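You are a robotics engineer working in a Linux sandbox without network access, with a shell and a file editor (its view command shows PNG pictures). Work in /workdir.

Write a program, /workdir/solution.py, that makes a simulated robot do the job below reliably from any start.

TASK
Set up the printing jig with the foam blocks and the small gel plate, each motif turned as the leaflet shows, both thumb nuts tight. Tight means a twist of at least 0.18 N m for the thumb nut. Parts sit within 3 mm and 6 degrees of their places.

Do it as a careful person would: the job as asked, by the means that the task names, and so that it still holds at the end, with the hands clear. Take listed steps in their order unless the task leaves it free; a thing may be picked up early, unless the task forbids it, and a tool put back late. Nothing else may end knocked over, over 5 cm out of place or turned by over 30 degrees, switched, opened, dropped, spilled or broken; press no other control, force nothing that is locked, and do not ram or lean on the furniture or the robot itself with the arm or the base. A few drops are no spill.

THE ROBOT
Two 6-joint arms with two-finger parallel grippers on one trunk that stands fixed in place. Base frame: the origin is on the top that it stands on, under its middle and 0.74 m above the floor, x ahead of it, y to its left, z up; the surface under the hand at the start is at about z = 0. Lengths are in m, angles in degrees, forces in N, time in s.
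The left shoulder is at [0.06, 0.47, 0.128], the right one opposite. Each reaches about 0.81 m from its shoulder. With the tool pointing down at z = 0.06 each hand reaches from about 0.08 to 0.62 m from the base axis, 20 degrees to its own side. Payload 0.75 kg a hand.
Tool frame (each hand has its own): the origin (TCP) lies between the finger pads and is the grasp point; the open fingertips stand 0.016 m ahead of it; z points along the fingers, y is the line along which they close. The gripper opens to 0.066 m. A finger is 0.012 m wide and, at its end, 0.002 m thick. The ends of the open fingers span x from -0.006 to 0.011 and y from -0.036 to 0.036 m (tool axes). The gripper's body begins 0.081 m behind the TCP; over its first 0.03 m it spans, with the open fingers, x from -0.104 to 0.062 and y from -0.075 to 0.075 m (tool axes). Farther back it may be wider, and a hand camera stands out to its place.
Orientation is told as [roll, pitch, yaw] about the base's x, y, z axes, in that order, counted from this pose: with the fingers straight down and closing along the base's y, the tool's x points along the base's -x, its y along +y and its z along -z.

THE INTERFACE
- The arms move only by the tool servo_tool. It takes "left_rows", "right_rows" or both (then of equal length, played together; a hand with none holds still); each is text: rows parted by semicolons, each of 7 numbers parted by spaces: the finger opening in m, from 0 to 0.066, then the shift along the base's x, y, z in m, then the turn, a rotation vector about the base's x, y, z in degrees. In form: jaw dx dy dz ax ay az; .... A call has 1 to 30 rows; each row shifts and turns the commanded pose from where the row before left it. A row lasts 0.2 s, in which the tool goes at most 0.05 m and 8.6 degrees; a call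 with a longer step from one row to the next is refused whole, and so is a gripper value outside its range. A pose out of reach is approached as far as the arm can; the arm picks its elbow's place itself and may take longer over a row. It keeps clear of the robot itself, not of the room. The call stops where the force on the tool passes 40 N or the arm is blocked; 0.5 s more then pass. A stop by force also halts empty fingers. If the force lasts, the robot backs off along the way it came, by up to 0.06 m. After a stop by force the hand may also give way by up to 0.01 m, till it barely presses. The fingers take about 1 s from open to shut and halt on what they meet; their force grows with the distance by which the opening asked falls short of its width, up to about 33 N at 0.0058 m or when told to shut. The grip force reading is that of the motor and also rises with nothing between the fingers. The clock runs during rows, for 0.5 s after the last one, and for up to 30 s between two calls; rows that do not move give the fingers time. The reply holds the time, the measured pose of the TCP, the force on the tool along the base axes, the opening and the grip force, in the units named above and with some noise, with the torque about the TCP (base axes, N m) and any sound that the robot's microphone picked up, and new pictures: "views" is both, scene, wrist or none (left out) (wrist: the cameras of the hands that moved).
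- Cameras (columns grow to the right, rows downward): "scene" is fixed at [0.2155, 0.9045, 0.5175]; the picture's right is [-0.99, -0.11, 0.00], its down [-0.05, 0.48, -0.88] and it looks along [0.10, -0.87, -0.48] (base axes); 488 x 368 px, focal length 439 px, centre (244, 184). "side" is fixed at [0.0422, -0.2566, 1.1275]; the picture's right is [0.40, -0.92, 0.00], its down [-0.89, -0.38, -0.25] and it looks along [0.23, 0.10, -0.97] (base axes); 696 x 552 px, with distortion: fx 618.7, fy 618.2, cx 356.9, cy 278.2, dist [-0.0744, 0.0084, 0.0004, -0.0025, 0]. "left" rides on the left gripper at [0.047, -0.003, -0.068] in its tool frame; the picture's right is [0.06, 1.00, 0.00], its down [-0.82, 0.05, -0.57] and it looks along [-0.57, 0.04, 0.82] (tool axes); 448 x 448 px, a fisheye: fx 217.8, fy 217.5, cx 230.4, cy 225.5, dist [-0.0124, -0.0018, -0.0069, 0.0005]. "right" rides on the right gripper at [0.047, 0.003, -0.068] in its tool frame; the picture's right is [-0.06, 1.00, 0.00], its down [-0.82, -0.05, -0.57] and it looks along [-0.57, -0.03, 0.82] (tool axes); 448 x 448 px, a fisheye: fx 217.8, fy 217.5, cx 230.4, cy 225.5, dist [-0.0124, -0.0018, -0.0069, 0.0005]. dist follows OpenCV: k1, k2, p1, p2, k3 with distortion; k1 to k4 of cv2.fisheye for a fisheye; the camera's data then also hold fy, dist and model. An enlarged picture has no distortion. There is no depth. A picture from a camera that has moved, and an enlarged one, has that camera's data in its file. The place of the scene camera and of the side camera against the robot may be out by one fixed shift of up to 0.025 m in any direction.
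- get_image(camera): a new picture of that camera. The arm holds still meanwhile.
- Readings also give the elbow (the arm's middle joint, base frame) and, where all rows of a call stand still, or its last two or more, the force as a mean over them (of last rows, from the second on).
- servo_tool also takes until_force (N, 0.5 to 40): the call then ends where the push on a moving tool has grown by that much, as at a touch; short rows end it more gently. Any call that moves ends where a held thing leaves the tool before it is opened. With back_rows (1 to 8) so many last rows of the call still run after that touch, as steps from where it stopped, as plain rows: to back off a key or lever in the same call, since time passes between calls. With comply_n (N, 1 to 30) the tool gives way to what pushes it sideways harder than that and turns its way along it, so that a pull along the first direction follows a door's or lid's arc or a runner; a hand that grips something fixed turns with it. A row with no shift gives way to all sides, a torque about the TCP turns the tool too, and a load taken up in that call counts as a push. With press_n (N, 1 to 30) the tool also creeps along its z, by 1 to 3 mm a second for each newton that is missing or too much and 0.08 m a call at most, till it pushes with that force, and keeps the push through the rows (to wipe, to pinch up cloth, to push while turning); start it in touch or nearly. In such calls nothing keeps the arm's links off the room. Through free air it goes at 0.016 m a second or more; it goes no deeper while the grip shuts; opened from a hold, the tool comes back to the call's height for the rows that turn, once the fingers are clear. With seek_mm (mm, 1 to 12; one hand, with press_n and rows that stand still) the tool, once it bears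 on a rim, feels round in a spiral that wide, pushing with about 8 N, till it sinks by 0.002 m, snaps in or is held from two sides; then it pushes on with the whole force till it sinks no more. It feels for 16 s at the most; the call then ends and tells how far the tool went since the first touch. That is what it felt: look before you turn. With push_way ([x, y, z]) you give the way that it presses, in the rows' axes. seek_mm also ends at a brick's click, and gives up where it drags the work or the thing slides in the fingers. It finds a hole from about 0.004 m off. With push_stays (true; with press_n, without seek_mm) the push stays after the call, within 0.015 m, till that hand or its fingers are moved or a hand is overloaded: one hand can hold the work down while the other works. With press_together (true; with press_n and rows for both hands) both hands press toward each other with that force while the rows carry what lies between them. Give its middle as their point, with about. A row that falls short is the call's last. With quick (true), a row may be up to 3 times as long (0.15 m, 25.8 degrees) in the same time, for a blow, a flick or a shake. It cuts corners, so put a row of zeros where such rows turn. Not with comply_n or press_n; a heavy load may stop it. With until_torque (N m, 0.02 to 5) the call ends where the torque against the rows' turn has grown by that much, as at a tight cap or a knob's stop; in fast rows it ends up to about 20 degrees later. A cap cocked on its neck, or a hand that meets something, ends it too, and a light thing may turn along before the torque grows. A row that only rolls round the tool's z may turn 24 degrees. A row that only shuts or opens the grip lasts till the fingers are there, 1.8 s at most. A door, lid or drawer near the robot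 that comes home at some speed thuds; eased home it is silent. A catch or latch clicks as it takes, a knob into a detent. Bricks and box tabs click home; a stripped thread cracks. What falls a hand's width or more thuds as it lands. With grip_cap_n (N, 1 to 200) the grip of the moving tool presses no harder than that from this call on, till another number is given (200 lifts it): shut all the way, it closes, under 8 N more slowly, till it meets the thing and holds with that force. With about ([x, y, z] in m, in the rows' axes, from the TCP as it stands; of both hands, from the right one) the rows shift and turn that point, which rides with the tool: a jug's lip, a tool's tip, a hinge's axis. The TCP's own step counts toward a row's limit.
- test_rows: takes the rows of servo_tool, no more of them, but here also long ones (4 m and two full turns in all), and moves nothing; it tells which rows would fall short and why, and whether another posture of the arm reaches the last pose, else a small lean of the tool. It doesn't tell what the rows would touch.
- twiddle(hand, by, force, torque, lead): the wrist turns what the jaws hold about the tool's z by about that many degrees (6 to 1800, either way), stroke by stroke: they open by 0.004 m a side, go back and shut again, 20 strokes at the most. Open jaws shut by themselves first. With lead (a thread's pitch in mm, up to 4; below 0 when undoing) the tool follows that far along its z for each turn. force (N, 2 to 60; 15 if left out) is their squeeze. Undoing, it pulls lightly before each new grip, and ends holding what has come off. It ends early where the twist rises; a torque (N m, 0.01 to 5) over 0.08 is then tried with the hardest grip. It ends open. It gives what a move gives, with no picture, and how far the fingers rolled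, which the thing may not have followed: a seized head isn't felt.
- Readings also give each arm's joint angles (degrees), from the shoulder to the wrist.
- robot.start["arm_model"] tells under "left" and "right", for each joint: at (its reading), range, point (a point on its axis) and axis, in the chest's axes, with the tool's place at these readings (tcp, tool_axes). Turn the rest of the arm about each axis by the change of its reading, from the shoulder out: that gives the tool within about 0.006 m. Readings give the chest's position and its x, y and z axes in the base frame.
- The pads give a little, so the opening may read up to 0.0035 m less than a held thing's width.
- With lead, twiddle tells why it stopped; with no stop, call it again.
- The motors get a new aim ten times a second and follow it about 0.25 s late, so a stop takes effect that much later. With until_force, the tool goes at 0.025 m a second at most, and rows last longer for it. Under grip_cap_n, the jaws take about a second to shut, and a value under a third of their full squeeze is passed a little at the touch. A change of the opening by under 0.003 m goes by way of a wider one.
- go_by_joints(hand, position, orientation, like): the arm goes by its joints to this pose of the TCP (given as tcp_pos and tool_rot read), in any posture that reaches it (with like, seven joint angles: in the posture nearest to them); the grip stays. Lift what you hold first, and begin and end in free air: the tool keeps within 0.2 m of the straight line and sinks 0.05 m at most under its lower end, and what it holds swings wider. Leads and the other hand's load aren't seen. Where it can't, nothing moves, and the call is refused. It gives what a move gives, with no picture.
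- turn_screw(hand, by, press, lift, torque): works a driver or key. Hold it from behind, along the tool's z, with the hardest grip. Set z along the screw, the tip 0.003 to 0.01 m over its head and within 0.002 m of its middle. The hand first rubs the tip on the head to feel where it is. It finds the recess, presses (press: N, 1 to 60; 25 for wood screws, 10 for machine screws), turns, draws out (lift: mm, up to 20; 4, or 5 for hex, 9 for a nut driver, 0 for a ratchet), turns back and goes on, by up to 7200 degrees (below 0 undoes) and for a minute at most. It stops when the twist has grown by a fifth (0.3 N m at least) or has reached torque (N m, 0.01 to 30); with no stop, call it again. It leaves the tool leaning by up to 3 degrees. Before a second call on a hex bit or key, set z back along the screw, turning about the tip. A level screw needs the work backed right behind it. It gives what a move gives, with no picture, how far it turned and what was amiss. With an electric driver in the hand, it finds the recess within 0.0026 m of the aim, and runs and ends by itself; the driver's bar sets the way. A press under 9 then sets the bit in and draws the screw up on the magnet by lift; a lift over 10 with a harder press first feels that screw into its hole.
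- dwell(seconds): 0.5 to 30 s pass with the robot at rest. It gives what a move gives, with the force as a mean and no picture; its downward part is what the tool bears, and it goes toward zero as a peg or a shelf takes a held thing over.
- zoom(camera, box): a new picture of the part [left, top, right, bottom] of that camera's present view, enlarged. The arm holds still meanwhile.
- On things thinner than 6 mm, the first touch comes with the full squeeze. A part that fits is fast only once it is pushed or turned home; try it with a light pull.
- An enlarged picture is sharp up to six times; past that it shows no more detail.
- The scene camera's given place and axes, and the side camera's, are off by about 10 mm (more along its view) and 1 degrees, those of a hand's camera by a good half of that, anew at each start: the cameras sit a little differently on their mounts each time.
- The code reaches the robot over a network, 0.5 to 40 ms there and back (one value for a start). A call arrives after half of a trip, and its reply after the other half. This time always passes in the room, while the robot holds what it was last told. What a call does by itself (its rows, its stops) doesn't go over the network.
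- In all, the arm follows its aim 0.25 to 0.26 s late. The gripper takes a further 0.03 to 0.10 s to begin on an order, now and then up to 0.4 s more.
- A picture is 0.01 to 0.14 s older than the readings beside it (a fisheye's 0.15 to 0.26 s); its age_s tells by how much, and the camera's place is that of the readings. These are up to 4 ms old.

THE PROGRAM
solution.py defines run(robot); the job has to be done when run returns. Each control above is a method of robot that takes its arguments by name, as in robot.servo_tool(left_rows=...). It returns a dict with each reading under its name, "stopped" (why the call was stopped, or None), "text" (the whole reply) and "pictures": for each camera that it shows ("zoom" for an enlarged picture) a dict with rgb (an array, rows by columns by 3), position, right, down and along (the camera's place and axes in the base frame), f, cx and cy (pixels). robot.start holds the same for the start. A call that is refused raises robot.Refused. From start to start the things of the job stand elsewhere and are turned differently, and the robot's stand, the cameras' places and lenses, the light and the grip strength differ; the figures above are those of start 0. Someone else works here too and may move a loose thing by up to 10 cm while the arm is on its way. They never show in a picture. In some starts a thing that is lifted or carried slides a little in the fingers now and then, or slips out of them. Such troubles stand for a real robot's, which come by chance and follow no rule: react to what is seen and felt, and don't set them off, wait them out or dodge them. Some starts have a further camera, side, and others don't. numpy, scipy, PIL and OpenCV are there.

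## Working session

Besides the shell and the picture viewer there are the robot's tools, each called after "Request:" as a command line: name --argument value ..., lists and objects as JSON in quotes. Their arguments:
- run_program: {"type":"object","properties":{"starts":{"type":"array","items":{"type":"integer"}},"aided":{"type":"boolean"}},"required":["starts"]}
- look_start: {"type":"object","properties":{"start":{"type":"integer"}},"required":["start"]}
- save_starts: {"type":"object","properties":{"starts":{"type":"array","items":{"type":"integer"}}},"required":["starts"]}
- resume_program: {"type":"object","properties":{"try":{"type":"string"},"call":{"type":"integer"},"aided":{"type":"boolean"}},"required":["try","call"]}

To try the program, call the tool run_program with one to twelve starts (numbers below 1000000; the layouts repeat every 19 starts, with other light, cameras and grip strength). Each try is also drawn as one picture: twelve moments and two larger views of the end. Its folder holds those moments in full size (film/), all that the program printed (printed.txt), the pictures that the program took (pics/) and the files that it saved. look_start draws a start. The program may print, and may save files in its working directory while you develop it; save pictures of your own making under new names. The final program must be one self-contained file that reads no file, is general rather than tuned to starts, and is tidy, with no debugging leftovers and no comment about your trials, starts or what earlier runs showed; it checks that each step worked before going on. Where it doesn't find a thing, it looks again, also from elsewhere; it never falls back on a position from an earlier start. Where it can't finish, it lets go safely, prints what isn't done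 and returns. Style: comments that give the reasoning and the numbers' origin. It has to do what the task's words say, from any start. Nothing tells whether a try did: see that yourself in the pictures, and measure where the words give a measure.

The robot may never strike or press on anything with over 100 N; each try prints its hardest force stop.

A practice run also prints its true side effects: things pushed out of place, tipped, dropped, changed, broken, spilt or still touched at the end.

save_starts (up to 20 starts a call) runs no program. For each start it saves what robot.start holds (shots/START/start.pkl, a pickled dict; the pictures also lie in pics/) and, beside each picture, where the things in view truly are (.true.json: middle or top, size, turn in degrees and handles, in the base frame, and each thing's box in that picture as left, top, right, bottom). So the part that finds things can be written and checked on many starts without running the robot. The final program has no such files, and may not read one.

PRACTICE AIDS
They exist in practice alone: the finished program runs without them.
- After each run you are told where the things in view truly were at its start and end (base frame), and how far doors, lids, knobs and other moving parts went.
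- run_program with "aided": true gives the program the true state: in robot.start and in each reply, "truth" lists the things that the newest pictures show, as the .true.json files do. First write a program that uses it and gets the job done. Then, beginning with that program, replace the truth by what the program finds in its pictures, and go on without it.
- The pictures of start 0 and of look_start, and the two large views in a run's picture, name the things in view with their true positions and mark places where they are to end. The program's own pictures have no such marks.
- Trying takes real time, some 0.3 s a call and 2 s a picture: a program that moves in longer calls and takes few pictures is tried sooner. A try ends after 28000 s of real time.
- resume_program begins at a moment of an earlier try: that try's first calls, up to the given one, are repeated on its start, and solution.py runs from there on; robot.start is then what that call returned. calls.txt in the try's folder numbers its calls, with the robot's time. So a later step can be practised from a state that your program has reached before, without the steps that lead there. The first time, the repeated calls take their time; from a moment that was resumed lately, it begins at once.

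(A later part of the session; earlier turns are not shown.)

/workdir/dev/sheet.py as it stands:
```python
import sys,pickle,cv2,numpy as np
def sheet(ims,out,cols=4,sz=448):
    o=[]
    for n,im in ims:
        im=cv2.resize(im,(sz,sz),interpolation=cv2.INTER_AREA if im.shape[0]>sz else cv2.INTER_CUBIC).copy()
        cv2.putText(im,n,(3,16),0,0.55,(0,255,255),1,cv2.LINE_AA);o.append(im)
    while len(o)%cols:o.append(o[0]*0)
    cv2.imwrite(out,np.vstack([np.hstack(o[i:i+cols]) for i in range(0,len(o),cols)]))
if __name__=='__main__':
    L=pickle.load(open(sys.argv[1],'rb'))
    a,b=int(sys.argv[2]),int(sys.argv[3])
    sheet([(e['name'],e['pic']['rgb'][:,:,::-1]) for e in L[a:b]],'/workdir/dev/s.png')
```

```bash
cd /workdir && cat src/70_moves.py
```

```text
# ---------------------------------------------------------------- looking, carrying, gripping

PARK = {'left': pose(DOWN, (0.28, 0.47, 0.2)), 'right': pose(DOWN, (0.28, -0.47, 0.2))}
MIDDLE = (0.3, -0.04)  # of the area that both arms reach; the search for the jig begins there
# Points that each arm surveys; the first four of each cover the work area, and the later ones serve a second search.
SURVEY = {'left': ((0.42, 0.06), (0.44, 0.35), (0.22, 0.36), (0.18, 0.08), (0.33, 0.2), (0.35, 0.52), (0.35, -0.08)),
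          'right': ((0.43, -0.17), (0.44, -0.45), (0.24, -0.46), (0.18, -0.2), (0.35, -0.32), (0.12, -0.05))}


class Worker:
    """The two arms at the table. One works at a time, while the other waits out of the way."""

    def __init__(self, robot):
        self.robot, self.scene = robot, Scene()
        self.arms = [Arm(robot, hand) for hand in ('left', 'right')]
        self.busy = list(self.arms)
        self.chosen = None  # the latest Grasp that was planned
        self.held = self.source = None  # the Grasp in which the working hand holds a part, and where that lay

    def use(self, arm):
        for other in self.busy:
            if other is not arm:
                self.travel(other, PARK[other.hand], OPEN)
        self.busy = [arm] if arm else []

    def room_at(self, arm, T, jaw=None):
        """The room that the arm and its load have at a tool pose."""
        if not self.held:
            return self.scene.arm_room(arm, T, OPEN if jaw is None else max(jaw, arm.width))
        part = self.held.part
        load = apply(T @ inv(self.held.G), part.hull)
        # A part may have been moved unseen, so loads keep over the height of the parts anyway.
        return min(self.scene.arm_room(arm, T, arm.width, part), self.scene.room(load, part), load[:, 2].min() - JIG_Z)

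    def routes(self, arm, start, goal):
        """Stops for ways up, across and down, the lowest first: what slips out should not fall far."""
        heights = min(start[2, 3], goal[2, 3]) + np.array([0, 15, 30, 45, 60, 80, 110, 150]) * MM
        # Far out, close in or beside the pole there may be no room to turn the hand; it then turns on a detour.
        bearings = [*np.arange(-72, 73, 18) * DEG, *(joints_at(arm.hand, T)[0] for T in (start, goal))]
        places = [SHOULDER[arm.hand] + rz(a) @ (reach, 0, 0) for reach in (0.33, 0.42, 0.51) for a in bearings]
        places.sort(key=lambda p: sum(np.linalg.norm((p - T[:3, 3])[:2]) for T in (start, goal)))
        for place in [None] + places[:15]:
            for height in heights if place is None else heights[[0, 1, 3, 5, 7]]:
                A, B = (raised(T, max(0, height - T[2, 3])) for T in (start, goal))
                turning = [] if place is None else [pose(T[:3, :3], (*place[:2], T[2, 3])) for T in (A, B)]
                yield [A, *turning, B]

    def travel(self, arm, goal, jaw=None):
        start, best, pace = arm.tool, (-np.inf, None), (30 if self.held else 42) * MM
        # No way has more room than tall things leave at its ends.
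        ample = min(11 * MM, *(self.room_at(arm, raised(T, 0.07), jaw) for T in (start, goal))) - MM
        least = min(4 * MM, self.room_at(arm, start, jaw), max(0, self.room_at(arm, goal, jaw))) - MM
        for stops in self.routes(arm, start, goal):
            ways = [arm.way(A, B, pace) for A, B in zip([start] + stops, stops + [goal])]
            if None not in ways:
                room = min(self.room_at(arm, T, jaw) for T in stops[:1] + sum(ways[1:-1], []))
                best = max(best, (room, stops), key=lambda b: b[0])
                if room > max(ample, least):
                    break
        if best[0] < least:
            raise Setback(f'the {arm.hand} arm has no clear way to {np.round(goal[:3, 3], 3)}')
        arm.go(*best[1], goal, jaw=jaw, pace=pace)

    def look_at(self, arm, point, distance, roll=0, lean=0, tilt=0):
        for T in arm.vantages(np.array(point), distance, roll, lean, tilt):
            if self.room_at(arm, T) > 15 * MM:
                self.use(arm)
                self.travel(arm, T, OPEN)
                return arm.look()
        raise Setback(f'the {arm.hand} camera cannot get over {np.round(point, 2)}')

    def calibrate(self):
        """Measure each camera's place, its white and its arm's joint errors; this also finds the jig.

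        Returns the pictures of the jig and those of the table."""
        jig, sightings, shots = self.scene.jig, [], ([], [])
        for arm in self.arms:
            picture = self.robot.start['pictures'][arm.hand]
            arm.white = board_colour(arm.view(picture))
            for x, y in SURVEY[arm.hand][:4]:
                if arm.find_mount(picture) > 0.7:
                    break
                with suppress(Setback):  # something dark was behind the fingers
                    self.look_at(arm, (x, y, 0), 0.2)
                    picture = arm.picture
        mounts = {arm: arm.mount for arm in self.arms}
        for arm in self.arms:
            good, places = 0, cycle((MIDDLE, MIDDLE) + SURVEY[arm.hand])
            for roll, lean, tilt, distance in CALIBRATION_VIEWS * 2:
                aim = (*next(places), JIG_Z) if jig.T is None else jig.T[:3, 3]
                try:
                    view = self.look_at(arm, aim, distance, roll, lean, tilt)
                except Setback:
                    continue
                shots[roll == 0].append((arm, arm.q, view))
                found = jig.search(view, WORK_AREA, [], doubt=spread(4, 4, 12, 8))
                if found:
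                    sightings.append((arm, arm.q, inv(view.eye) @ found[0].T))
                    jig.T, misfits = solve_errors(self.arms, mounts, sightings, found[0].T)
                    good = sum(s[0] is arm and misfit < 3 for s, misfit in zip(sightings, misfits))
                if good == len(CALIBRATION_VIEWS):
                    break
            if good < 4:
                raise Setback('the jig is not to be found')
            say('calibrated', arm.hand, len(misfits), misfits.max(), arm.offsets / DEG, jig.T[:3, 3] / MM, yaw_of(jig.T) / DEG)  #DBG
            for x, y in SURVEY[arm.hand][:4]:
                with suppress(Setback):  # what is missed here is searched for later
                    view = self.look_at(arm, (x, y, 0.02), 0.21)
                    shots[1].append((arm, arm.q, view))
        for arm, q, view in shots[0] + shots[1]:
            view.eye = tool_at(arm.hand, q + arm.offsets) @ arm.mount
        return [[view for _, _, view in group] for group in shots]

    def sightings(self, view, part, grounds=(BOARD_Z,)):
        """Each sighting of a part in a picture: its worth, its pose and that picture.

        A near sighting is worth more. One is worth less if it floats in the air, overlaps something, is partly
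        hidden, or lies where a closer look has found nothing."""
        scene, found = self.scene, []
        for f in part.search(view, WORK_AREA, scene.others(part), grounds, count=6 if part.colour == 'dark' else 2):
            floating, overlap = scene.floating(part, f.T), max(0, -scene.room(apply(f.T, part.hull), part) - MM)
            distance, hidden = np.linalg.norm(f.T[:3, 3] - view.eye[:3, 3]), max(0, 1 - f.seen / part.whole)
            refuted = sum(np.linalg.norm(f.T[:3, 3] - place) < 15 * MM for place in part.absent)
            found.append((f.share - distance - 12 * floating - 20 * overlap - 0.6 * hidden - 0.1 * refuted, f.T, view))
        return found

    def believe(self, part, sightings):
        """Take the best of the sightings for the part's pose. Returns its picture."""
        worth, T, view = max(sightings, key=lambda s: s[0])  #DBG
        say('spot', part.name, len(sightings), T[:3, 3] / MM, round(yaw_of(T) / DEG), round(tilt_of(T) / DEG), float(worth))  #DBG
        _, T, view = max(sightings, key=lambda s: s[0])
        self.scene.put(part, T)
        return view

    def survey(self):
        of_jig, of_table = self.calibrate()
        self.scene.set_board(find_board(of_jig + of_table))
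        say('board', self.scene.board / MM)  #DBG
        # Coloured parts come first, so that their dark motifs and shadows aren't taken for the dark parts.
        for name in ('frame', *BLOCKS, 'gel', 'bar', *NUTS):
            part = self.scene.parts[name]
            found = [sighting for view in of_table for sighting in self.sightings(view, part)]
            if found:
                self.believe(part, found)

    def seek(self, part, near):
        """Search for a part: from three sides about where it was last, then over the whole table, twice.

        Returns the picture that shows it."""
        nearest = min(self.arms,
                      key=lambda arm: np.linalg.norm(SHOULDER[arm.hand][:2] - near) - 0.15 * (arm in self.busy))
        places = sorted(((arm, xy) for arm in self.arms for xy in SURVEY[arm.hand]),
                        key=lambda p: (p[0] is not nearest, np.linalg.norm(p[1] - near)))
        looks = [(nearest, near, roll) for roll in (0, 90, -90)] + [(*p, roll) for roll in (0, 110) for p in places]
        # The jig's dark side can pass for a nut, and a rail for a tumbled block. Such a sighting is seldom worth over
        # 0.3, and a true one from close by 0.4 or more; so the search goes on past a doubtful one. Large parts are
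        # seen from farther away, and are hard to mistake.
        enough, found = 0.38 - 2 * part.size, []
        for arm, xy, roll in looks:
            with suppress(Setback):
                view = self.look_at(arm, (*xy, 0.02), max(0.14, 1.4 * part.size), roll)
                found += self.sightings(view, part, self.scene.grounds(part, np.array(xy)))
                say('  sought', part.name, np.array([s[0] for s in found if s[2] is view]))  #DBG
            if any(worth > enough for worth, _, _ in found):
                break
        if not found:
            raise Lost(f'the {part.name} is not to be found')
        return self.believe(part, found)

    def rake(self, part):
        """Rake a part into the open, and find it there."""
        arm, start, end = plan_raking(self.scene, self.arms, part)
        self.use(arm)
        self.travel(arm, raised(start, HOVER), 0)
        arm.go(raised(start, -RAKE_DEPTH), raised(end, -RAKE_DEPTH), pace=4 * MM, free=False)
        say('raked', (arm.tool - end)[:3, 3] / MM)  #DBG
        self.lift(arm, HOVER)
        part.absent.append(part.T[:3, 3])
        self.seek(part, apply(end, TIP)[:2])

    def pick(self, part, goal, way):
        """Grip a part so that it can be brought to its goal, or nearer. Returns the rest of the plan."""
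        scene = self.scene
        for _ in range(6):
            if part.T is None:
                self.seek(part, goal[:2, 3])
            try:
                grasp, target, final = plan(scene, self.arms, part, goal, way)
            except Setback:  # it, or something beside it, may not lie as was thought
                scene.review(self.seek(part, part.T[:2, 3]), part)
                grasp, target, final = plan(scene, self.arms, part, goal, way)
            arm, before, self.chosen = grasp.arm, part.T, grasp
            self.use(arm)
            self.travel(arm, raised(part.T @ grasp.G, HOVER), OPEN)
            view = arm.look()
            if not scene.locate(view, part):
                part.absent.append(before[:3, 3])
                self.seek(part, before[:2, 3])
                continue
            part.T = part.turned_like(part.T, before)
            if part.name in NUTS and tilt_of(part.T) < 12 * DEG:  # it stands level; the picture tells that less well
                part.T = flat(*part.T[:3, 3], yaw_of(part.T))
            scene.review(view, part)
            opening, moved = grasp.taking(part.T)[1], untwist(inv(before) @ part.T)
            say('seen', part.name, moved[:3] / DEG, moved[3:] / MM, 'tilt', tilt_of(part.T) / DEG, 'z', part.T[2, 3] / MM, opening)  #DBG
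            if opening and np.linalg.norm(moved[3:]) < 15 * MM and np.linalg.norm(moved[:3]) < 20 * DEG:
                self.close_on(grasp, opening)
                # The fingers square and centre the part; only along their faces it stays as it lay.
                grasp.G = grasp.G @ twist(untwist(inv(part.T @ grasp.G) @ arm.tool) * (0, 1, 0, 1, 0, 1))
                self.held, self.source = grasp, part.T
                return target, final
        raise Setback(f'the {part.name} does not stay where it is seen')

    def close_on(self, grasp, opening):
        """Come down from over a part and shut the fingers on it."""
        arm, T = grasp.arm, grasp.part.T @ grasp.G
        arm.go(arm.over(T, 18 * MM), jaw=opening, pace=10 * MM, rest=2)
        arm.go(T, pace=6 * MM, free=False)
        if arm.tool[2, 3] - T[2, 3] < 6 * MM:  # else a finger has landed on something
            arm.settle(T, 1.7 * MM, TIP)
        if abs(arm.tool[2, 3] - T[2, 3]) < 3.5 * MM:
            arm.grip(0, grip_cap_n=grasp.force)
        say('grip', untwist(inv(T) @ arm.tool)[3:] / MM, 'width', arm.width / MM)  #DBG
        if not -4.5 * MM < arm.width - grasp.width < 2 * MM:
            self.let_go(arm, opening)
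            raise Setback(f'the fingers did not close on the {grasp.part.name}')

    def let_go(self, arm, opening):
        """Open the fingers where the hand stands, and draw it up."""
        if self.held:
            self.held.part.T, self.held = self.held.carried(), None
        if abs(arm.tool[2, 1]) < 0.7:
            arm.grip(min(opening, OPEN))
        else:  # one finger lies under the part, and would throw it back if it rose; so it slides out level
            arm.grip(arm.width + 6 * MM)
            arm.go(shift(*(-20 * MM * unit(arm.tool[:3, 2] * (1, 1, 0)))) @ arm.tool, pace=4 * MM, free=False)
        self.lift(arm, HOVER)

    def lift(self, arm, height, jaw=None):
        """Go straight up, as far toward that height as the arm reaches."""
        ends = (raised(arm.tool, h) for h in np.linspace(height, 0, 9))
        arm.go(next((T for T in ends if arm.way(arm.tool, T)), arm.tool), jaw=jaw, pace=12 * MM)

    def check_hold(self, view):
        """See how the part sits in the fingers. It can tilt only about the line along which they close."""
        grasp, part = self.held, self.held.part
        if grasp.arm.width < grasp.width - 6 * MM:
            raise Setback(f'the {part.name} slipped out of the fingers')
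        doubt = spread(1, 2, 2.5, 2.5)
        doubt[:2] += (1 if part.name in NUTS else 5) * DEG * np.abs(grasp.G[:2, 1])
        found = part.refine(view, grasp.carried(), doubt, (), 8)
        slid = untwist(inv(grasp.carried()) @ found.T)  #DBG
        say('hold', part.name, found.seen, found.share, slid[:3] / DEG, slid[3:] / MM, 'tip in part', apply(inv(found.T) @ grasp.arm.tool, TIP) / MM, 'w', grasp.arm.width / MM)  #DBG
        log('hold', part.name, grasp.carried(), (found.T, found.seen, found.share))  #DBG
        part.T, grasp.G = found.T, inv(found.T) @ grasp.arm.tool

    def set_down(self, spot):
        grasp, arm = self.held, self.held.arm
        self.travel(arm, raised(spot, 20 * MM) @ grasp.G)
        self.check_hold(arm.look())
        arm.go(raised(spot, min(grasp.drop(spot), 8 * MM) - 1.5 * MM) @ grasp.G, pace=6 * MM, free=False)
        self.let_go(arm, grasp.width + 12 * MM)
        grasp.part.T = spot

    def free_hand(self):
        """After a setback: put down what the hand still holds, or find what it has lost."""
        grasp = self.held
        if grasp is None:
            return
        arm, part = grasp.arm, grasp.part
        arm.grip(0)
        if arm.width < grasp.width - 6 * MM:
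            near, part.T, self.held = arm.tool[:2, 3], None, None
            self.seek(part, near)
            return
        spots = (T for spot in free_spots(self.scene, part, arm.tool[:2, 3]) for T in spins(part, spot))
        for spot in islice((T for T in spots if grasp.leaving(T) < 10), 0, 60, 20):
            with suppress(Setback):
                return self.set_down(spot)
            if not self.held or arm.width < grasp.width - 6 * MM:
                return self.free_hand()
        self.set_down(self.source)

    def finish(self):
        """Leave the hands empty and out of the way."""
        with suppress(Setback):
            self.free_hand()
        if self.held:  # there is no better place for it: lower it onto whatever is below
            arm, part = self.held.arm, self.held.part
            with suppress(Setback):
                while self.scene.room(apply(self.held.carried(), part.hull), part) > 3 * MM:
                    before = arm.tool[2, 3]
                    arm.go(raised(arm.tool, -5 * MM), free=False)
                    if before - arm.tool[2, 3] < MM:
                        break
            self.let_go(arm, OPEN)
        self.use(None)
```

```bash
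cd /workdir && cat src/50_parts.py src/30_vision.py
```

```text
# ---------------------------------------------------------------- finding the parts

WORK_AREA = (0.03, 0.64, -0.66, 0.62)  # where on the table the things may lie
TOPPLING = 60 * DEG  # tilted further, a block (40 mm wide, 22 mm high) falls on its side


def halo(outline, inner, outer):
    """Marks for match: nothing of the colour in a ring round the outline. The gap is for the sides that show."""
    outline = np.array(outline, float)
    half = np.abs(outline).max(0)
    return [(outline * (1 + outer / half), -1), (outline * (1 + inner / half), 0), (outline, 1)]


def resting(shape, R):
    """The pose of a shape that lies turned by R on the plane z = 0, its middle over the origin."""
    P = shape.points(4 * MM) @ R.T
    return pose(R, -np.r_[(P.min(0) + P.max(0))[:2] / 2, P[:, 2].min()])


class Part:
    """A loose thing. T is its last known pose, or None; failed are the grasps that did not get it home.

    It looks the same after a turn by period; postures are the ways to lie that a rough look can't tell
    apart; a fit must be borne out by the share good of its edges."""

    def __init__(self, name, shape, colour, marks, cell, period, postures=(np.eye(3),), good=0.6, outline=None):
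        self.name, self.shape, self.colour, self.marks, self.cell = name, shape, colour, marks, cell * MM
        self.period, self.good, self.outline = period * DEG, good, outline
        self.postures = [shift(z=shape.low[2]) @ resting(shape, R) for R in postures]
        self.size = np.linalg.norm(marks[2][0], axis=1).max() * MM
        self.hull, self.T, self.failed = shape.points(15 * MM), None, []
        self.tumbled = None  # for a block, the Part as which it is found when its motif is not on top
        self.absent = []  # places where it was believed to be, and then was not
        self.whole = len(shape.edges(np.array([0.05, 0.05, 0.2]))[0])  # its edge points, when nothing hides it

    def turned_like(self, T, model):
        """Of the poses in which the part looks as it does at T, the one that is turned most like model."""
        R = T[:3, :3].T @ model[:3, :3]
        turn = np.arctan2(R[1, 0] - R[0, 1], R[0, 0] + R[1, 1])
        return T @ pose(rz(round(turn / self.period) * self.period if self.period else turn))

    def candidates(self, view, area, ground, count):
        """Flat poses on that ground where the picture has a patch of this part's colour and form."""
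        steps = max(1, round(self.period * self.size / (2 * self.cell)))
        found = match(view, likeness(view, self.colour), self.marks, area, ground - self.shape.low[2], self.cell,
                      np.arange(steps) * self.period / steps, count)
        return [T for score, T in found if score > 0.25]

    def refine(self, view, T, doubt, others, tries=3):
        if self.tumbled and tilt_of(T) > TOPPLING:
            return self.tumbled.refine(view, T, doubt, others, tries)
        width = np.clip(doubt[3] * view.focal[0] / np.linalg.norm(T[:3, 3] - view.eye[:3, 3]), 1.5, 9)
        found = fit_around(view, self.shape, T, doubt, width, others, tries)
        if self.name == 'bar' and tilt_of(found.T) > 45 * DEG:
            found.merit *= 0.87  # half hidden in its slot, it looks the same either way; in the open, a fifth better
        return found

    def leaning(self, view, T, others):
        """Fits about the flat pose T for a part that has fallen and leans on the jig's edge or on another part.

        With so many poses tried, only a good fit from close by is to be believed."""
        ray = T[:3, 3] - view.eye[:3, 3]
        T = shift(*(7 * MM * ray / ray[2])) @ T
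        propped = any(shape.distance(apply(inv(place), T[None, :3, 3]))[0] < self.size for shape, place in others)
        if not propped or np.linalg.norm(ray) > 0.24:
            return []
        leans = [pose(rz(heading * DEG) @ ry(30 * DEG) @ rz(-heading * DEG)) for heading in range(0, 360, 45)]
        fits = sorted((self.refine(view, T @ lean @ posture, spread(10, 8, 4, 5), others, 1)
                       for lean in leans for posture in self.postures), key=lambda f: -f.merit)
        fits = [self.refine(view, f.T, spread(6, 4, 2, 4), others) for f in fits[:3]]
        return [f for f in fits if f.share > self.good + 0.12]

    def search(self, view, area, others, grounds=(BOARD_Z,), doubt=spread(5, 4, 4, 4), count=2):
        """All fits that are to be believed in an area, the best first."""
        fits = []
        for T in [T for ground in grounds for T in self.candidates(view, area, ground, count)]:
            if any(shape is self.shape and np.linalg.norm((T - place)[:2, 3]) < 22 * MM for shape, place in others):
                continue  # that is its twin
            if self.outline:
                T = fit_around(view, self.outline, T, doubt, 8, others, 4).T
            fits.append(max((self.refine(view, T @ posture, spread(2, 1, 2, 3) if self.outline else doubt, others,
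                                         3 if len(self.postures) < 5 or posture[2, 2] > 0.9 else 1)
                             for posture in self.postures), key=lambda f: f.merit))
            if self.colour in (*BLOCKS, 'gel') and fits[-1].share < self.good + 0.12:
                fits[-1] = max(fits[-1:] + self.leaning(view, T, others), key=lambda f: f.merit)
            log('search', self.name, fits[-1].T, fits[-1].seen, fits[-1].share)  #DBG
        believed = [f for f in fits if f.share > self.good and f.seen > 0.4 * self.whole]
        if self.tumbled and self.failed and not believed:  # only a mishap turns a block over
            return self.tumbled.search(view, area, others, grounds, spread(6, 7, 4, 4), count)
        return sorted((f for f in believed if not self.mistaken(view, f.T, others)), key=lambda f: -f.merit)

    def mistaken(self, view, T, others):
        """Whether a fit is of something else: the bar's empty slot has the bar's edges, its end looks like a nut,
        and a corner of the jig like a tumbled block."""
        if self.name == 'bar':
            uv = view.pixels(apply(T, np.linspace((0, -50, -3), (0, 50, -3), 21)[None] * MM))
            return 2 * ((view.sample(view.cue('wood'), uv) > 0.35) & view.shows(uv)).sum() > view.shows(uv).sum()
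        if self.colour == 'beech':  # a tumbled block must show its wood, and be near enough to tell how it lies
            uv = view.pixels(apply(T, grid(np.array([(-14, 14), (-14, 14), (-15, -7)]) * MM, 7 * MM)[None]))
            other = (view.sample(view.cue('beech'), uv) < 0.6) & view.shows(uv)
            if 4 * other.sum() > view.shows(uv).sum() or np.linalg.norm((T - view.eye)[:3, 3]) > 0.3:
                return True
        return self.colour in ('dark', 'beech') and any(
            shape.distance(apply(inv(place) @ T, [(0, 0, -5 * MM)]))[0] < 2 * MM for shape, place in others)


def make_parts():
    plate = halo(rectangle(-110, 110, -91, 91), 6, 25)
    windows = [(rectangle(*(np.array(w) + (5, -5, 5, -5))), -1) for w in WINDOWS]
    quarters = [rz(turn * DEG) for turn in (0, 90, 180, 270)]
    # A nut stands on its collar or its top, or lies on its rim, or leans on rim and collar.
    tumbles = [np.eye(3), rx(np.pi)]
    tumbles += [rz(turn * DEG) @ rx(tilt * DEG) for tilt in (90, 45) for turn in range(0, 360, 30)]
    parts = [Part('jig', JIG, 'wood', plate, 6, 180, quarters[::2], 0.62, JIG_OUTLINE),
             Part('frame', FRAME, 'frame', plate + windows, 5, 360, good=0.55, outline=FRAME_OUTLINE),
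             Part('bar', BAR, 'dark', halo(rectangle(-8, 8, -59, 59), 12, 24), 2.5, 180, (np.eye(3), ry(90 * DEG))),
             Part('gel', GEL, 'gel', halo(rectangle(-28, 28, -60, 60), 9, 22), 3, 180, good=0.5)]
    parts += [Part(name, BLOCKS[name], name, halo(rectangle(-20, 20, -20, 20), 2, 9) + [(m, -1) for m in MOTIFS[name]],
                   1.5, 360, quarters) for name in BLOCKS]
    parts += [Part(name, NUT, 'dark', halo(circle(0, 0, 11), 9, 17), 2, 0, tumbles, 0.65) for name in NUTS]
    # A block lies on its face, stands on a side, or leans face down on something.
    tumbles = [rz(turn * DEG) @ rx(tilt * DEG)
               for tilt, period in ((180, 90), (90, 360), (145, 360)) for turn in range(0, period, 15)]
    for part in parts:
        if part.name in BLOCKS:
            part.tumbled = Part(part.name, TUMBLED_BLOCKS[part.name], 'beech', halo(circle(0, 0, 14), 18, 26), 2, 0,
                                tumbles, 0.6)
    return {part.name: part for part in parts}


def board_colour(view):
    """Seen from above, most of the work area is the white board or the grey table."""
    uv = view.pixels(ground_grid((0.2, 0.47, -0.42, 0.42), BOARD_Z, 0.01))
    colours = view.sample(view.rgb, uv, cv2.INTER_LINEAR)[view.shows(uv)].astype(float) + 1
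    return np.median(colours / colours.mean(1, keepdims=True), 0)


def find_board(views):
    """The middle of the board (0.54 by 0.92 m), from the step in brightness at its near and side edges."""
    cell, area, half = 2 * MM, (0.1, 0.46, -0.6, 0.6), 4
    ground = ground_grid(area, BOARD_Z, cell)
    steps, weights = np.zeros((2, 2) + ground.shape[:2])
    for view in views:
        uv = view.pixels(ground)
        light = np.log(view.sample(view.light, uv, cv2.INTER_LINEAR) + 0.05)
        plain = view.shows(uv) & (light > -1.2)
        plain &= np.linalg.norm(view.sample(view.chroma, uv, cv2.INTER_LINEAR), axis=2) < 0.06
        for k, axis in enumerate((1, 0)):
            # Every place counts once, as its closest pictures show it; no part may lie in the step.
            weight = (np.all([np.roll(plain, n, axis) for n in (-half, half)], 0)
                      / np.linalg.norm(ground - view.eye[:3, 3], axis=2) ** 4)
            steps[k] += weight * np.clip(np.roll(light, -half, axis) - np.roll(light, half, axis), -0.2, 0.2)
            weights[k] += weight
    steps /= weights + 1
    span, rim = round(0.92 / cell), 3 * half
    near, sides = (np.convolve(s, np.ones(2 * half + 1), 'same')[rim:-rim] for s in (steps[0].sum(0), steps[1].sum(1)))
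    return np.array([area[0] + (rim + near[:75].argmax()) * cell + 0.27,
                     area[2] + (rim + (sides[:-span] - sides[span:]).argmax()) * cell + 0.46])


def fixtures(board):
    """What stands fixed, as shapes with poses: the robot's pole and feet; and, placed from the board's middle,
    the walls on the right and behind, the two rails for the frame, and the leaflet on its stand."""
    robot = Shape([], [(-50, 50, -50, 50, 0, 70), (-25, 25, -25, 25, 0, 1100)]
                  + [(60 - r, 60 + r, y - r, y + r, 0, top) for y in (-470, 470) for r, top in ((98, 25), (55, 100))])
    walls = Shape([], [(-900, 400, -800, -600, 0, 900), (277, 400, -800, 900, 0, 900)])
    rails = Shape([], [(-172, 0, y - 6, y + 6, 0, 14) for y in (-144, -358)])
    leaflet = Shape([], [(0, 20, -210, 210, 0, 330)])
    return [(robot, np.eye(4)), (walls, shift(*board)), (rails, shift(*board)),
            (leaflet, shift(*board) @ pose(ry(36 * DEG), (0.052, 0, BOARD_Z)))]


# ---------------------------------------------------------------- seeing

# The parts' colours as chroma (see View): measured against the white board, so that light and cast drop out.
COLOURS = {
    'heart': (.13, -.13, 0), 'tree': (-.12, .16, -.05), 'house': (.16, .08, -.23), 'fish': (-.19, -.03, .22),
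    'moon': (-.02, -.12, .15), 'boat': (.24, -.03, -.21), 'wood': (.07, 0, -.07), 'frame': (.18, -.09, -.09),
    'brass': (.14, .04, -.18),
}
GREEN = np.float32([0, 1, 0.14]) / 0.018  # 1 on the gel plate; 0 on the board and on the bluish table

# Corners of one finger in the tool frame, y counted outward from its pad (mm, from the hand's own pictures).
FINGER = np.array([(8.8, 1.7, 13.7), (19, 24.9, -38.4), (8.4, -0.3, 13.2), (-0.9, -0.2, 13.9), (-26.8, 7, -56),
                   (24.4, 25.8, -44.5), (24.3, 26.3, -57.7), (-18.7, 7.7, -72.5), (20.1, 5, -41.6)]) * MM
CARRIAGE = np.array([(x, y, z) for x in (-24, 25) for y in (14, 75) for z in (-41, -75)]) * MM


def both_fingers(P, opening):
    return [(P + (0, opening / 2, 0)) * (1, side, 1) for side in (-1, 1)]


class Fingers:
    """The three edges of each finger that always stand out against the background, as a shape to be fitted."""
    cues = [('black', 1)]

    def __init__(self, opening):
        rows = []
        for corners, side in zip(both_fingers(FINGER, opening), (-1, 1)):
            for a, b, shares, out in ((0, 1, np.linspace(.04, .85, 20), (0, side, 0)),
                                      (2, 3, np.linspace(.2, .8, 6), (0, -side, 1)),
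                                      (3, 4, np.linspace(.04, .9, 20), (0, -side, 0))):
                line = corners[b] - corners[a]
                rows += [np.r_[corners[a] + s * line, unit(line), out] for s in shares]
        self.lines = np.split(np.array(rows), 3, axis=1)

    def edges(self, eye):
        return (*self.lines, np.zeros(len(self.lines[0]), int))


class View:
    """One picture of a hand's camera, whose pose is eye. white is the board's colour in that camera."""

    def __init__(self, picture, eye, white):
        self.rgb, self.eye = picture['rgb'], eye
        self.focal = np.array([picture['f'], picture.get('fy', picture['f'])])
        self.centre = np.array([picture['cx'], picture['cy']]) - 0.5  # OpenCV counts from the first pixel's middle
        self.fisheye = picture['dist'] if picture.get('model') == 'fisheye' else None
        self.clear = np.zeros(self.rgb.shape[:2], np.uint8)
        self.clear[3:-3, 3:-3] = 1
        if self.fisheye is not None:  # outside the lens's circle it is black, and the gripper's body fills its foot
            down, across = (np.indices(self.clear.shape).T - self.centre[::-1]).T / self.focal[0]
            self.clear[(np.hypot(across, down) > 1.02) | (down > 0.68)] = 0
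        # The square root evens out the contrast of edges between light and shade.
        self.tone = cv2.GaussianBlur(np.sqrt(self.rgb.astype(np.float32) / 255), (0, 0), 0.6)
        balanced = self.tone ** 2 / np.float32(white)
        balanced /= max(np.percentile(balanced.min(2)[self.clear > 0], 90), 0.05)
        self.light = balanced.mean(2)
        self.chroma = (balanced - self.light[..., None]) / (3 * self.light[..., None] + 0.15)
        self.cues = {}

    def project(self, P):
        """The pixels of points given in the camera's frame."""
        xy, z = P[..., :2], P[..., 2:]
        if self.fisheye is None:
            return self.focal * xy / np.maximum(z, MM) + self.centre
        r = np.linalg.norm(xy, axis=-1, keepdims=True) + 1e-12
        angle = np.minimum(np.arctan2(r, z), 1.45)  # the lens's polynomial holds no farther
        return self.focal * xy / r * angle * np.polyval([*self.fisheye[::-1], 1], angle ** 2) + self.centre

    def pixels(self, P):
        return self.project(apply(inv(self.eye), P))

    @staticmethod
    def sample(image, uv, how=cv2.INTER_CUBIC):
        return cv2.remap(image, np.clip(uv, -9, 9999).astype(np.float32), None, how)

    def shows(self, uv):
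        column, row = np.moveaxis(np.clip(np.round(uv), 0, np.array(self.clear.shape[::-1]) - 1).astype(int), -1, 0)
        return self.clear[row, column] > 0

    def cover(self, corners, margin):
        """Leave out the part of the picture that a convex body with these corners takes up."""
        between = np.linspace(corners[:, None], corners[None], 6).reshape(-1, 3)
        hull = cv2.convexHull(np.clip(self.pixels(between), -5000, 5000).round().astype(np.int32))
        cv2.fillConvexPoly(self.clear, hull, 0)
        cv2.polylines(self.clear, [hull], True, 0, 2 * margin + 1)

    def cue(self, name):
        """A picture that is about 1 greater on a thing of this colour than on the board."""
        if name not in self.cues:
            if name in COLOURS:
                colour = np.float32(COLOURS[name])
                self.cues[name] = self.chroma @ (colour / (colour @ colour))
            elif name == 'gel':
                self.cues[name] = 0.6 * np.minimum(self.chroma @ GREEN, 1)
            elif name == 'beech':  # the blocks' wood has a hue of 0.5 to 0.54 on this scale, the jig's 0.38 to 0.44
                red, green, blue = cv2.split(cv2.GaussianBlur(self.chroma, (0, 0), 0.8))
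                hue = (red - green) / np.maximum(red - blue, 0.01)
                warmth = np.interp(red - blue, (0.05, 0.1, 0.24, 0.3), (0, 1, 1, 0))  # more is the orange sheet's
                self.cues[name] = np.float32(np.minimum(np.interp(hue, (0.42, 0.5, 0.6, 0.68), (0, 1, 1, 0)), warmth))
            elif name == 'soot':  # dark and colourless, unlike wood in a shadow
                self.cues[name] = -np.maximum(self.light / 0.6, np.linalg.norm(self.chroma, axis=2) / 0.16).clip(0, 1.2)
            elif name == 'black':  # blind to edges between things that are both lighter than the gripper
                self.cues[name] = -2 * np.minimum(self.tone.max(2), 0.6)
            else:
                self.cues[name] = -2 * self.tone.mean(2)
        return self.cues[name]

    def edges_near(self, shape, T, reach, others):
        """For each point on the edges that the shape at T would show: how it moves across its edge in the
        picture with a small twist of the shape, and the places and weights of the picture's edges within reach."""
        to_camera = inv(self.eye) @ T
        P, D, out, owner = shape.edges(inv(to_camera)[:3, 3])
        keep = self.shows(self.project(apply(to_camera, P)))
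        for other, place in others:
            if keep.any():
                keep[keep] = ~other.hides(apply(inv(place) @ T, P[keep]), (inv(place) @ self.eye)[:3, 3], MM)
        steps = np.arange(-reach - 1, reach + 1.01, 0.5)
        if not keep.any():
            return np.zeros((0, 6)), np.zeros((0, len(steps) - 4)), np.zeros((0, len(steps) - 4))
        P, D, out, owner = P[keep], D[keep], out[keep], owner[keep]
        uv = self.project(apply(to_camera, P))
        slope = np.stack([self.project(apply(to_camera, P + 1e-5 * e)) - uv for e in np.eye(3)], 2) / 1e-5
        along = unit(np.einsum('nij,nj->ni', slope, D))
        normal = along[:, ::-1] * (-1, 1)
        normal *= np.where(np.einsum('ni,nij,nj->n', normal, slope, out) < 0, -1, 1)[:, None]
        pull = np.einsum('ni,nij->nj', normal, slope)
        line = uv[:, None] + steps[:, None] * normal[:, None]
        profile = sum(self.sample(self.tone, line + k * along[:, None]) for k in (-1.2, 0, 1.2)) / 3
        rise = np.linalg.norm(profile[:, 2:] - profile[:, :-2], axis=2)
        before, here, after = rise[:, :-2], rise[:, 1:-1], rise[:, 2:]
        places = steps[2:-2] + 0.5 * np.clip(0.5 * (before - after) / (before - 2 * here + after - 1e-9), -1, 1)
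        weights = ((here > before) & (here >= after) & (here > 0.012)) * np.minimum(here / 0.06, 1)
        weights *= self.shows(line[:, 2:-2])
        for i, (name, sense) in enumerate(shape.cues):
            mine = owner == i
            if name and mine.any():
                cue = sum(self.sample(self.cue(name), line[mine] + k * along[mine, None], cv2.INTER_LINEAR)
                          for k in (-1.2, 1.2)) / 2
                weights[mine] *= np.clip(sense * (cue[:, :-4] - cue[:, 4:]) / 0.15, 0.03, 1)
        return np.c_[np.cross(P, pull), pull], places, weights


class Fit:
    """A shape's pose, with the number of its edge points in view and the share of them that the picture bears out."""

    def __init__(self, T, seen, share):
        self.T, self.seen, self.share = T, seen, share
        self.merit = seen * (share - 0.4)  # edges that aren't there count against a fit


def spread(tilt, turn, sideways, height):
    """How far a pose may be off (degrees and mm), as standard deviations of a twist."""
    return np.array([tilt * DEG, tilt * DEG, turn * DEG, sideways * MM, sideways * MM, height * MM])


def fit(view, shape, expected, doubt, width, others=(), start=None):
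    """Move a shape from where it is expected till its edges lie on the picture's.

    Each edge point is drawn to the picture's edges within about width pixels; that width then narrows."""
    T = expected if start is None else start
    for width in [width * 0.6 ** k for k in range(9) if width * 0.6 ** k > 0.8] + [0.7, 0.6]:
        J, places, weights = view.edges_near(shape, T, np.ceil(3 * width), others)
        moved, x = untwist(inv(expected) @ T), np.zeros(6)
        noise = max(2 * width, 1.5) ** 2  # neighbouring points err alike, so each counts for less than it seems
        for _ in range(4):
            near = weights * np.exp(-0.5 * ((places - (J @ x)[:, None]) / width) ** 2)
            total = near.sum(1)
            trust = total / (total + 0.15) / noise
            aim = (near * places).sum(1) / (total + 1e-9)
            x = np.linalg.solve(J.T @ (J * trust[:, None]) + np.diag(doubt ** -2.0),
                                J.T @ (trust * aim) - moved / doubt ** 2)
        T = T @ twist(x)
    return Fit(T, len(J), (total / (total + 0.15)).mean() if len(J) else 0.0)


def fit_around(view, shape, expected, doubt, width, others=(), tries=8):
    """The best of several fits that start scattered by the doubt, as one alone may stick on wrong edges."""
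    scatter = np.random.RandomState(0).randn(tries, 6) * doubt * 0.7
    scatter[0] = 0
    return max((fit(view, shape, expected, doubt, width, others, expected @ twist(x)) for x in scatter),
               key=lambda f: f.merit)


def likeness(view, name):
    """A picture that runs from -1 to 1 with how much each pixel looks like a thing of this colour."""
    if name == 'beech':
        return 2 * view.cue(name) - 1
    if name not in COLOURS:  # the dark parts and the gel have little colour
        measure = (cv2.blur(view.chroma @ GREEN, (3, 3)) / 0.3 - 1.6 if name == 'gel'
                   else -np.log(view.light / 0.42 + 0.01) / 0.5)
        return np.clip(np.minimum(measure, (0.1 - np.linalg.norm(view.chroma, axis=2)) / 0.02), -1, 1)
    colour = np.float32(COLOURS[name])
    along = view.cue(name)
    aside = np.linalg.norm(view.chroma - along[..., None] * colour, axis=2) / np.linalg.norm(colour)
    return np.clip(np.minimum((along - 0.5) / 0.2, (0.4 * along - aside) / 0.12), -1, 1)


def ground_grid(area, z, cell):
    x, y = np.meshgrid(np.arange(area[0], area[1], cell), np.arange(area[2], area[3], cell))
    return np.stack([x, y, np.full_like(x, z)], -1)


def match(view, evidence, marks, area, z, cell, yaws, count):
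    """Flat poses at height z, with scores up to 1, where the evidence, seen from above, agrees with a pattern.

    marks are the pattern's outlines (mm), each with the evidence due in it; later ones cover earlier ones."""
    radius = int(max(np.linalg.norm(outline, axis=1).max() for outline, _ in marks) * MM / cell) + 1
    ground = ground_grid(np.add(area, np.array([-1, 1, -1, 1]) * radius * cell), z, cell)
    above = view.sample((evidence * view.clear).astype(np.float32), view.pixels(ground), cv2.INTER_LINEAR)
    # Seen at a flatter angle than 30 degrees, a thing's sides hide its form.
    above *= np.linalg.norm(ground - view.eye[:3, 3], axis=2) < 2 * (view.eye[2, 3] - z)
    patterns = []
    for yaw in yaws:
        pattern = np.zeros((2 * radius + 1,) * 2, np.float32)
        for outline, due in marks:
            corners = np.array(outline) @ rz(yaw)[:2, :2].T * MM / cell + radius
            cv2.fillPoly(pattern, [np.round(corners * 16).astype(np.int32)], due, shift=4)
        # Both signs weigh the same, so that an even patch scores nothing.
        patterns.append(pattern / 2 / np.where(pattern > 0, pattern[pattern > 0].sum(), -pattern[pattern < 0].sum()))
    # Only the places with enough of the colour around them are worth turning the pattern on.
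    amount = cv2.boxFilter((above > 0).astype(np.float32), -1, (2 * radius,) * 2, normalize=False)
    worth = amount[radius:-radius, radius:-radius] > 0.35 * (patterns[0] > 0).sum()
    found = []
    for left, top, wide, high, _ in cv2.connectedComponentsWithStats(worth.astype(np.uint8))[2][1:]:
        patch = above[top:top + high + 2 * radius, left:left + wide + 2 * radius]
        scores = np.array([cv2.matchTemplate(patch, pattern, cv2.TM_CCORR) for pattern in patterns])
        best, turn = scores.max(0), scores.argmax(0)
        for _ in range(count):
            row, column = np.unravel_index(best.argmax(), best.shape)
            found.append((best[row, column], pose(rz(yaws[turn[row, column]]),
                                                  ground[top + row + radius, left + column + radius])))
            cv2.circle(best, (int(column), int(row)), max(3, radius * 2 // 3), -1, -1)
    return sorted(found, key=lambda f: -f[0])[:count]
```

```bash
cd /workdir && cat dev/replay.py; cat dev/lib.py | head -60; ls runs | tail -30
```

```text
"""Rebuilds a Job from a run's saved pictures."""
exec(open('/workdir/dev/lib.py').read())
import json
def say(*a):
    if VERBOSE[0]: print('   ',*[f'{x:.2f}' if isinstance(x,float) else x for x in a])
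VERBOSE=[False]
def pic(f):
    d=json.load(open(f[:-4]+'.json')); d['rgb']=cv2.imread(f)[:,:,::-1].copy(); return d
def pics(run): return {int(os.path.basename(f).split('_')[0]):f for f in glob.glob(f'/workdir/runs/{run}/pics/*.png') if not os.path.basename(f).startswith('000')}
class Replay:
    def __init__(s,run):
        n=int(run.split('start')[1]); s.start=start_of(n); s.files=[f for _,f in sorted(pics(run).items())]
    def get_image(s,camera):
        f=s.files.pop(0); assert camera in f,(camera,f); s.last=f; return {'pictures':{camera:pic(f)}}
def _follow(self,poses,jaw=None,free=True,rest=1):
    self.q=joints_at(self.hand,poses[-1])-self.offsets
Arm.follow=_follow
def job_of(run):
    job=Job(Replay(run)); job.survey(); job.run=run; return job
def see(job,n,width=0.0658):
    f=pics(job.run)[n]; arm=job.arms['right' in f]; job.robot.files=[f]; arm.width=width; v=arm.look(); v.arm=arm; return v
import glob,pickle,sys,time,os
def log(*a): pass
for _f in sorted(glob.glob('/workdir/src/[1-8]*.py')): exec(compile(open(_f).read(),_f,'exec'))
np.set_printoptions(suppress=True,precision=2,linewidth=190)
sys.path.insert(0,'/workdir/dev')
from sheet import sheet
TRUTH=pickle.load(open('/workdir/dev/truth.pkl','rb'))
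class Fake:
    def __init__(s,start): s.start=start
def start_of(s): return pickle.load(open(f'/workdir/shots/{s}/start.pkl','rb'))
def canvas(v,sc=2,mask=True):
    im=v.rgb[:,:,::-1].copy()
    if mask: im[v.clear==0]=im[v.clear==0]//2+np.uint8([60,0,0])
    return cv2.resize(im,None,fx=sc,fy=sc,interpolation=cv2.INTER_CUBIC)
def draw(im,v,shape,T,col=(0,255,0)):
    sc=im.shape[0]/v.rgb.shape[0]
    P=shape.edges((inv(T)@v.eye)[:3,3])[0]
    for u in v.pixels(apply(T,P)):
        if np.all(np.abs(u)<3000): cv2.circle(im,tuple(int(a) for a in np.round(((u+0.5)*sc-0.5)*8)),6,col,-1,cv2.LINE_AA,3)
    return im
def load(run):
    L=[]
    with open(sorted(glob.glob(f'/workdir/runs/{run}'+('' if 'start' in run else '*')))[0]+'/log.pkl','rb') as f:
        while True:
            try: L.append(pickle.load(f))
            except EOFError: return L
def view_of(e,cal=None):
    hand,p,q,w,off,mount,white=e[3:10]
    a=Arm.__new__(Arm);a.hand,a.q,a.width,a.offsets,a.mount,a.white=hand,q,w,off,mount,white
    if cal: a.offsets,a.mount=cal
    v=a.view(dict(p,rgb=cv2.imdecode(p['rgb'],1)));v.arm=a;v.call=e[2];return v
def views(run): return [view_of(e) for e in load(run) if e[0]=='picture']
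NAMES={'jig':'printing jig','frame':'red paper frame','bar':'black lock bar','gel':'small gel plate','heart':'pink heart block','tree':'green tree block','house':'yellow house block','fish':'blue fish block','moon':'purple moon block','boat':'orange boat block'}
def board_of(s): return np.array(TRUTH[s%19].get('white work board',{}).get('centre',[.423,.002])[:2])
def overlays(run,sc=3):
    """pictures with the fits logged after them"""
    out=[];P=make_parts()
    for e in load(run):
        if e[0]=='picture': v=view_of(e);v.fits=[];out.append(v)
        if e[0]=='stud': out[-1].fits.append(('stud',)+tuple(e[4]))
        if e[0] in('locate','hold') and e[5]: out[-1].fits.append((e[3],)+tuple(e[5]))
    return out
def drawn(v,sc=3):
    im=canvas(v,sc,False);P=make_parts()
    for n,T,se,sh in v.fits: draw(im,v,STUD if n=='stud' else P[n].shape,T,(0,255,0) if n!='jig' else (255,255,0))
    return im
def crop(v,c,im,r=45):
    k=im.shape[0]/448;u=(v.pixels(np.array(c))*k).astype(int);r=int(r*k);im=cv2.copyMakeBorder(im,r,r,r,r,0);return im[max(u[1],0):u[1]+2*r,max(u[0],0):u[0]+2*r]
044_start27
045_start21
045_start23
045_start24
045_start25
046_start21
046_start25
046_start28
046_start30
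047_start116
047_start117
047_start118
047_start119
047_start120
047_start121
047_start122
047_start123
047_start124
047_start125
047_start126
047_start127
048_start127
049_start127
050_start127
051_start127
052_start127
053_start127
054_start127
055_start127
056_start127
```

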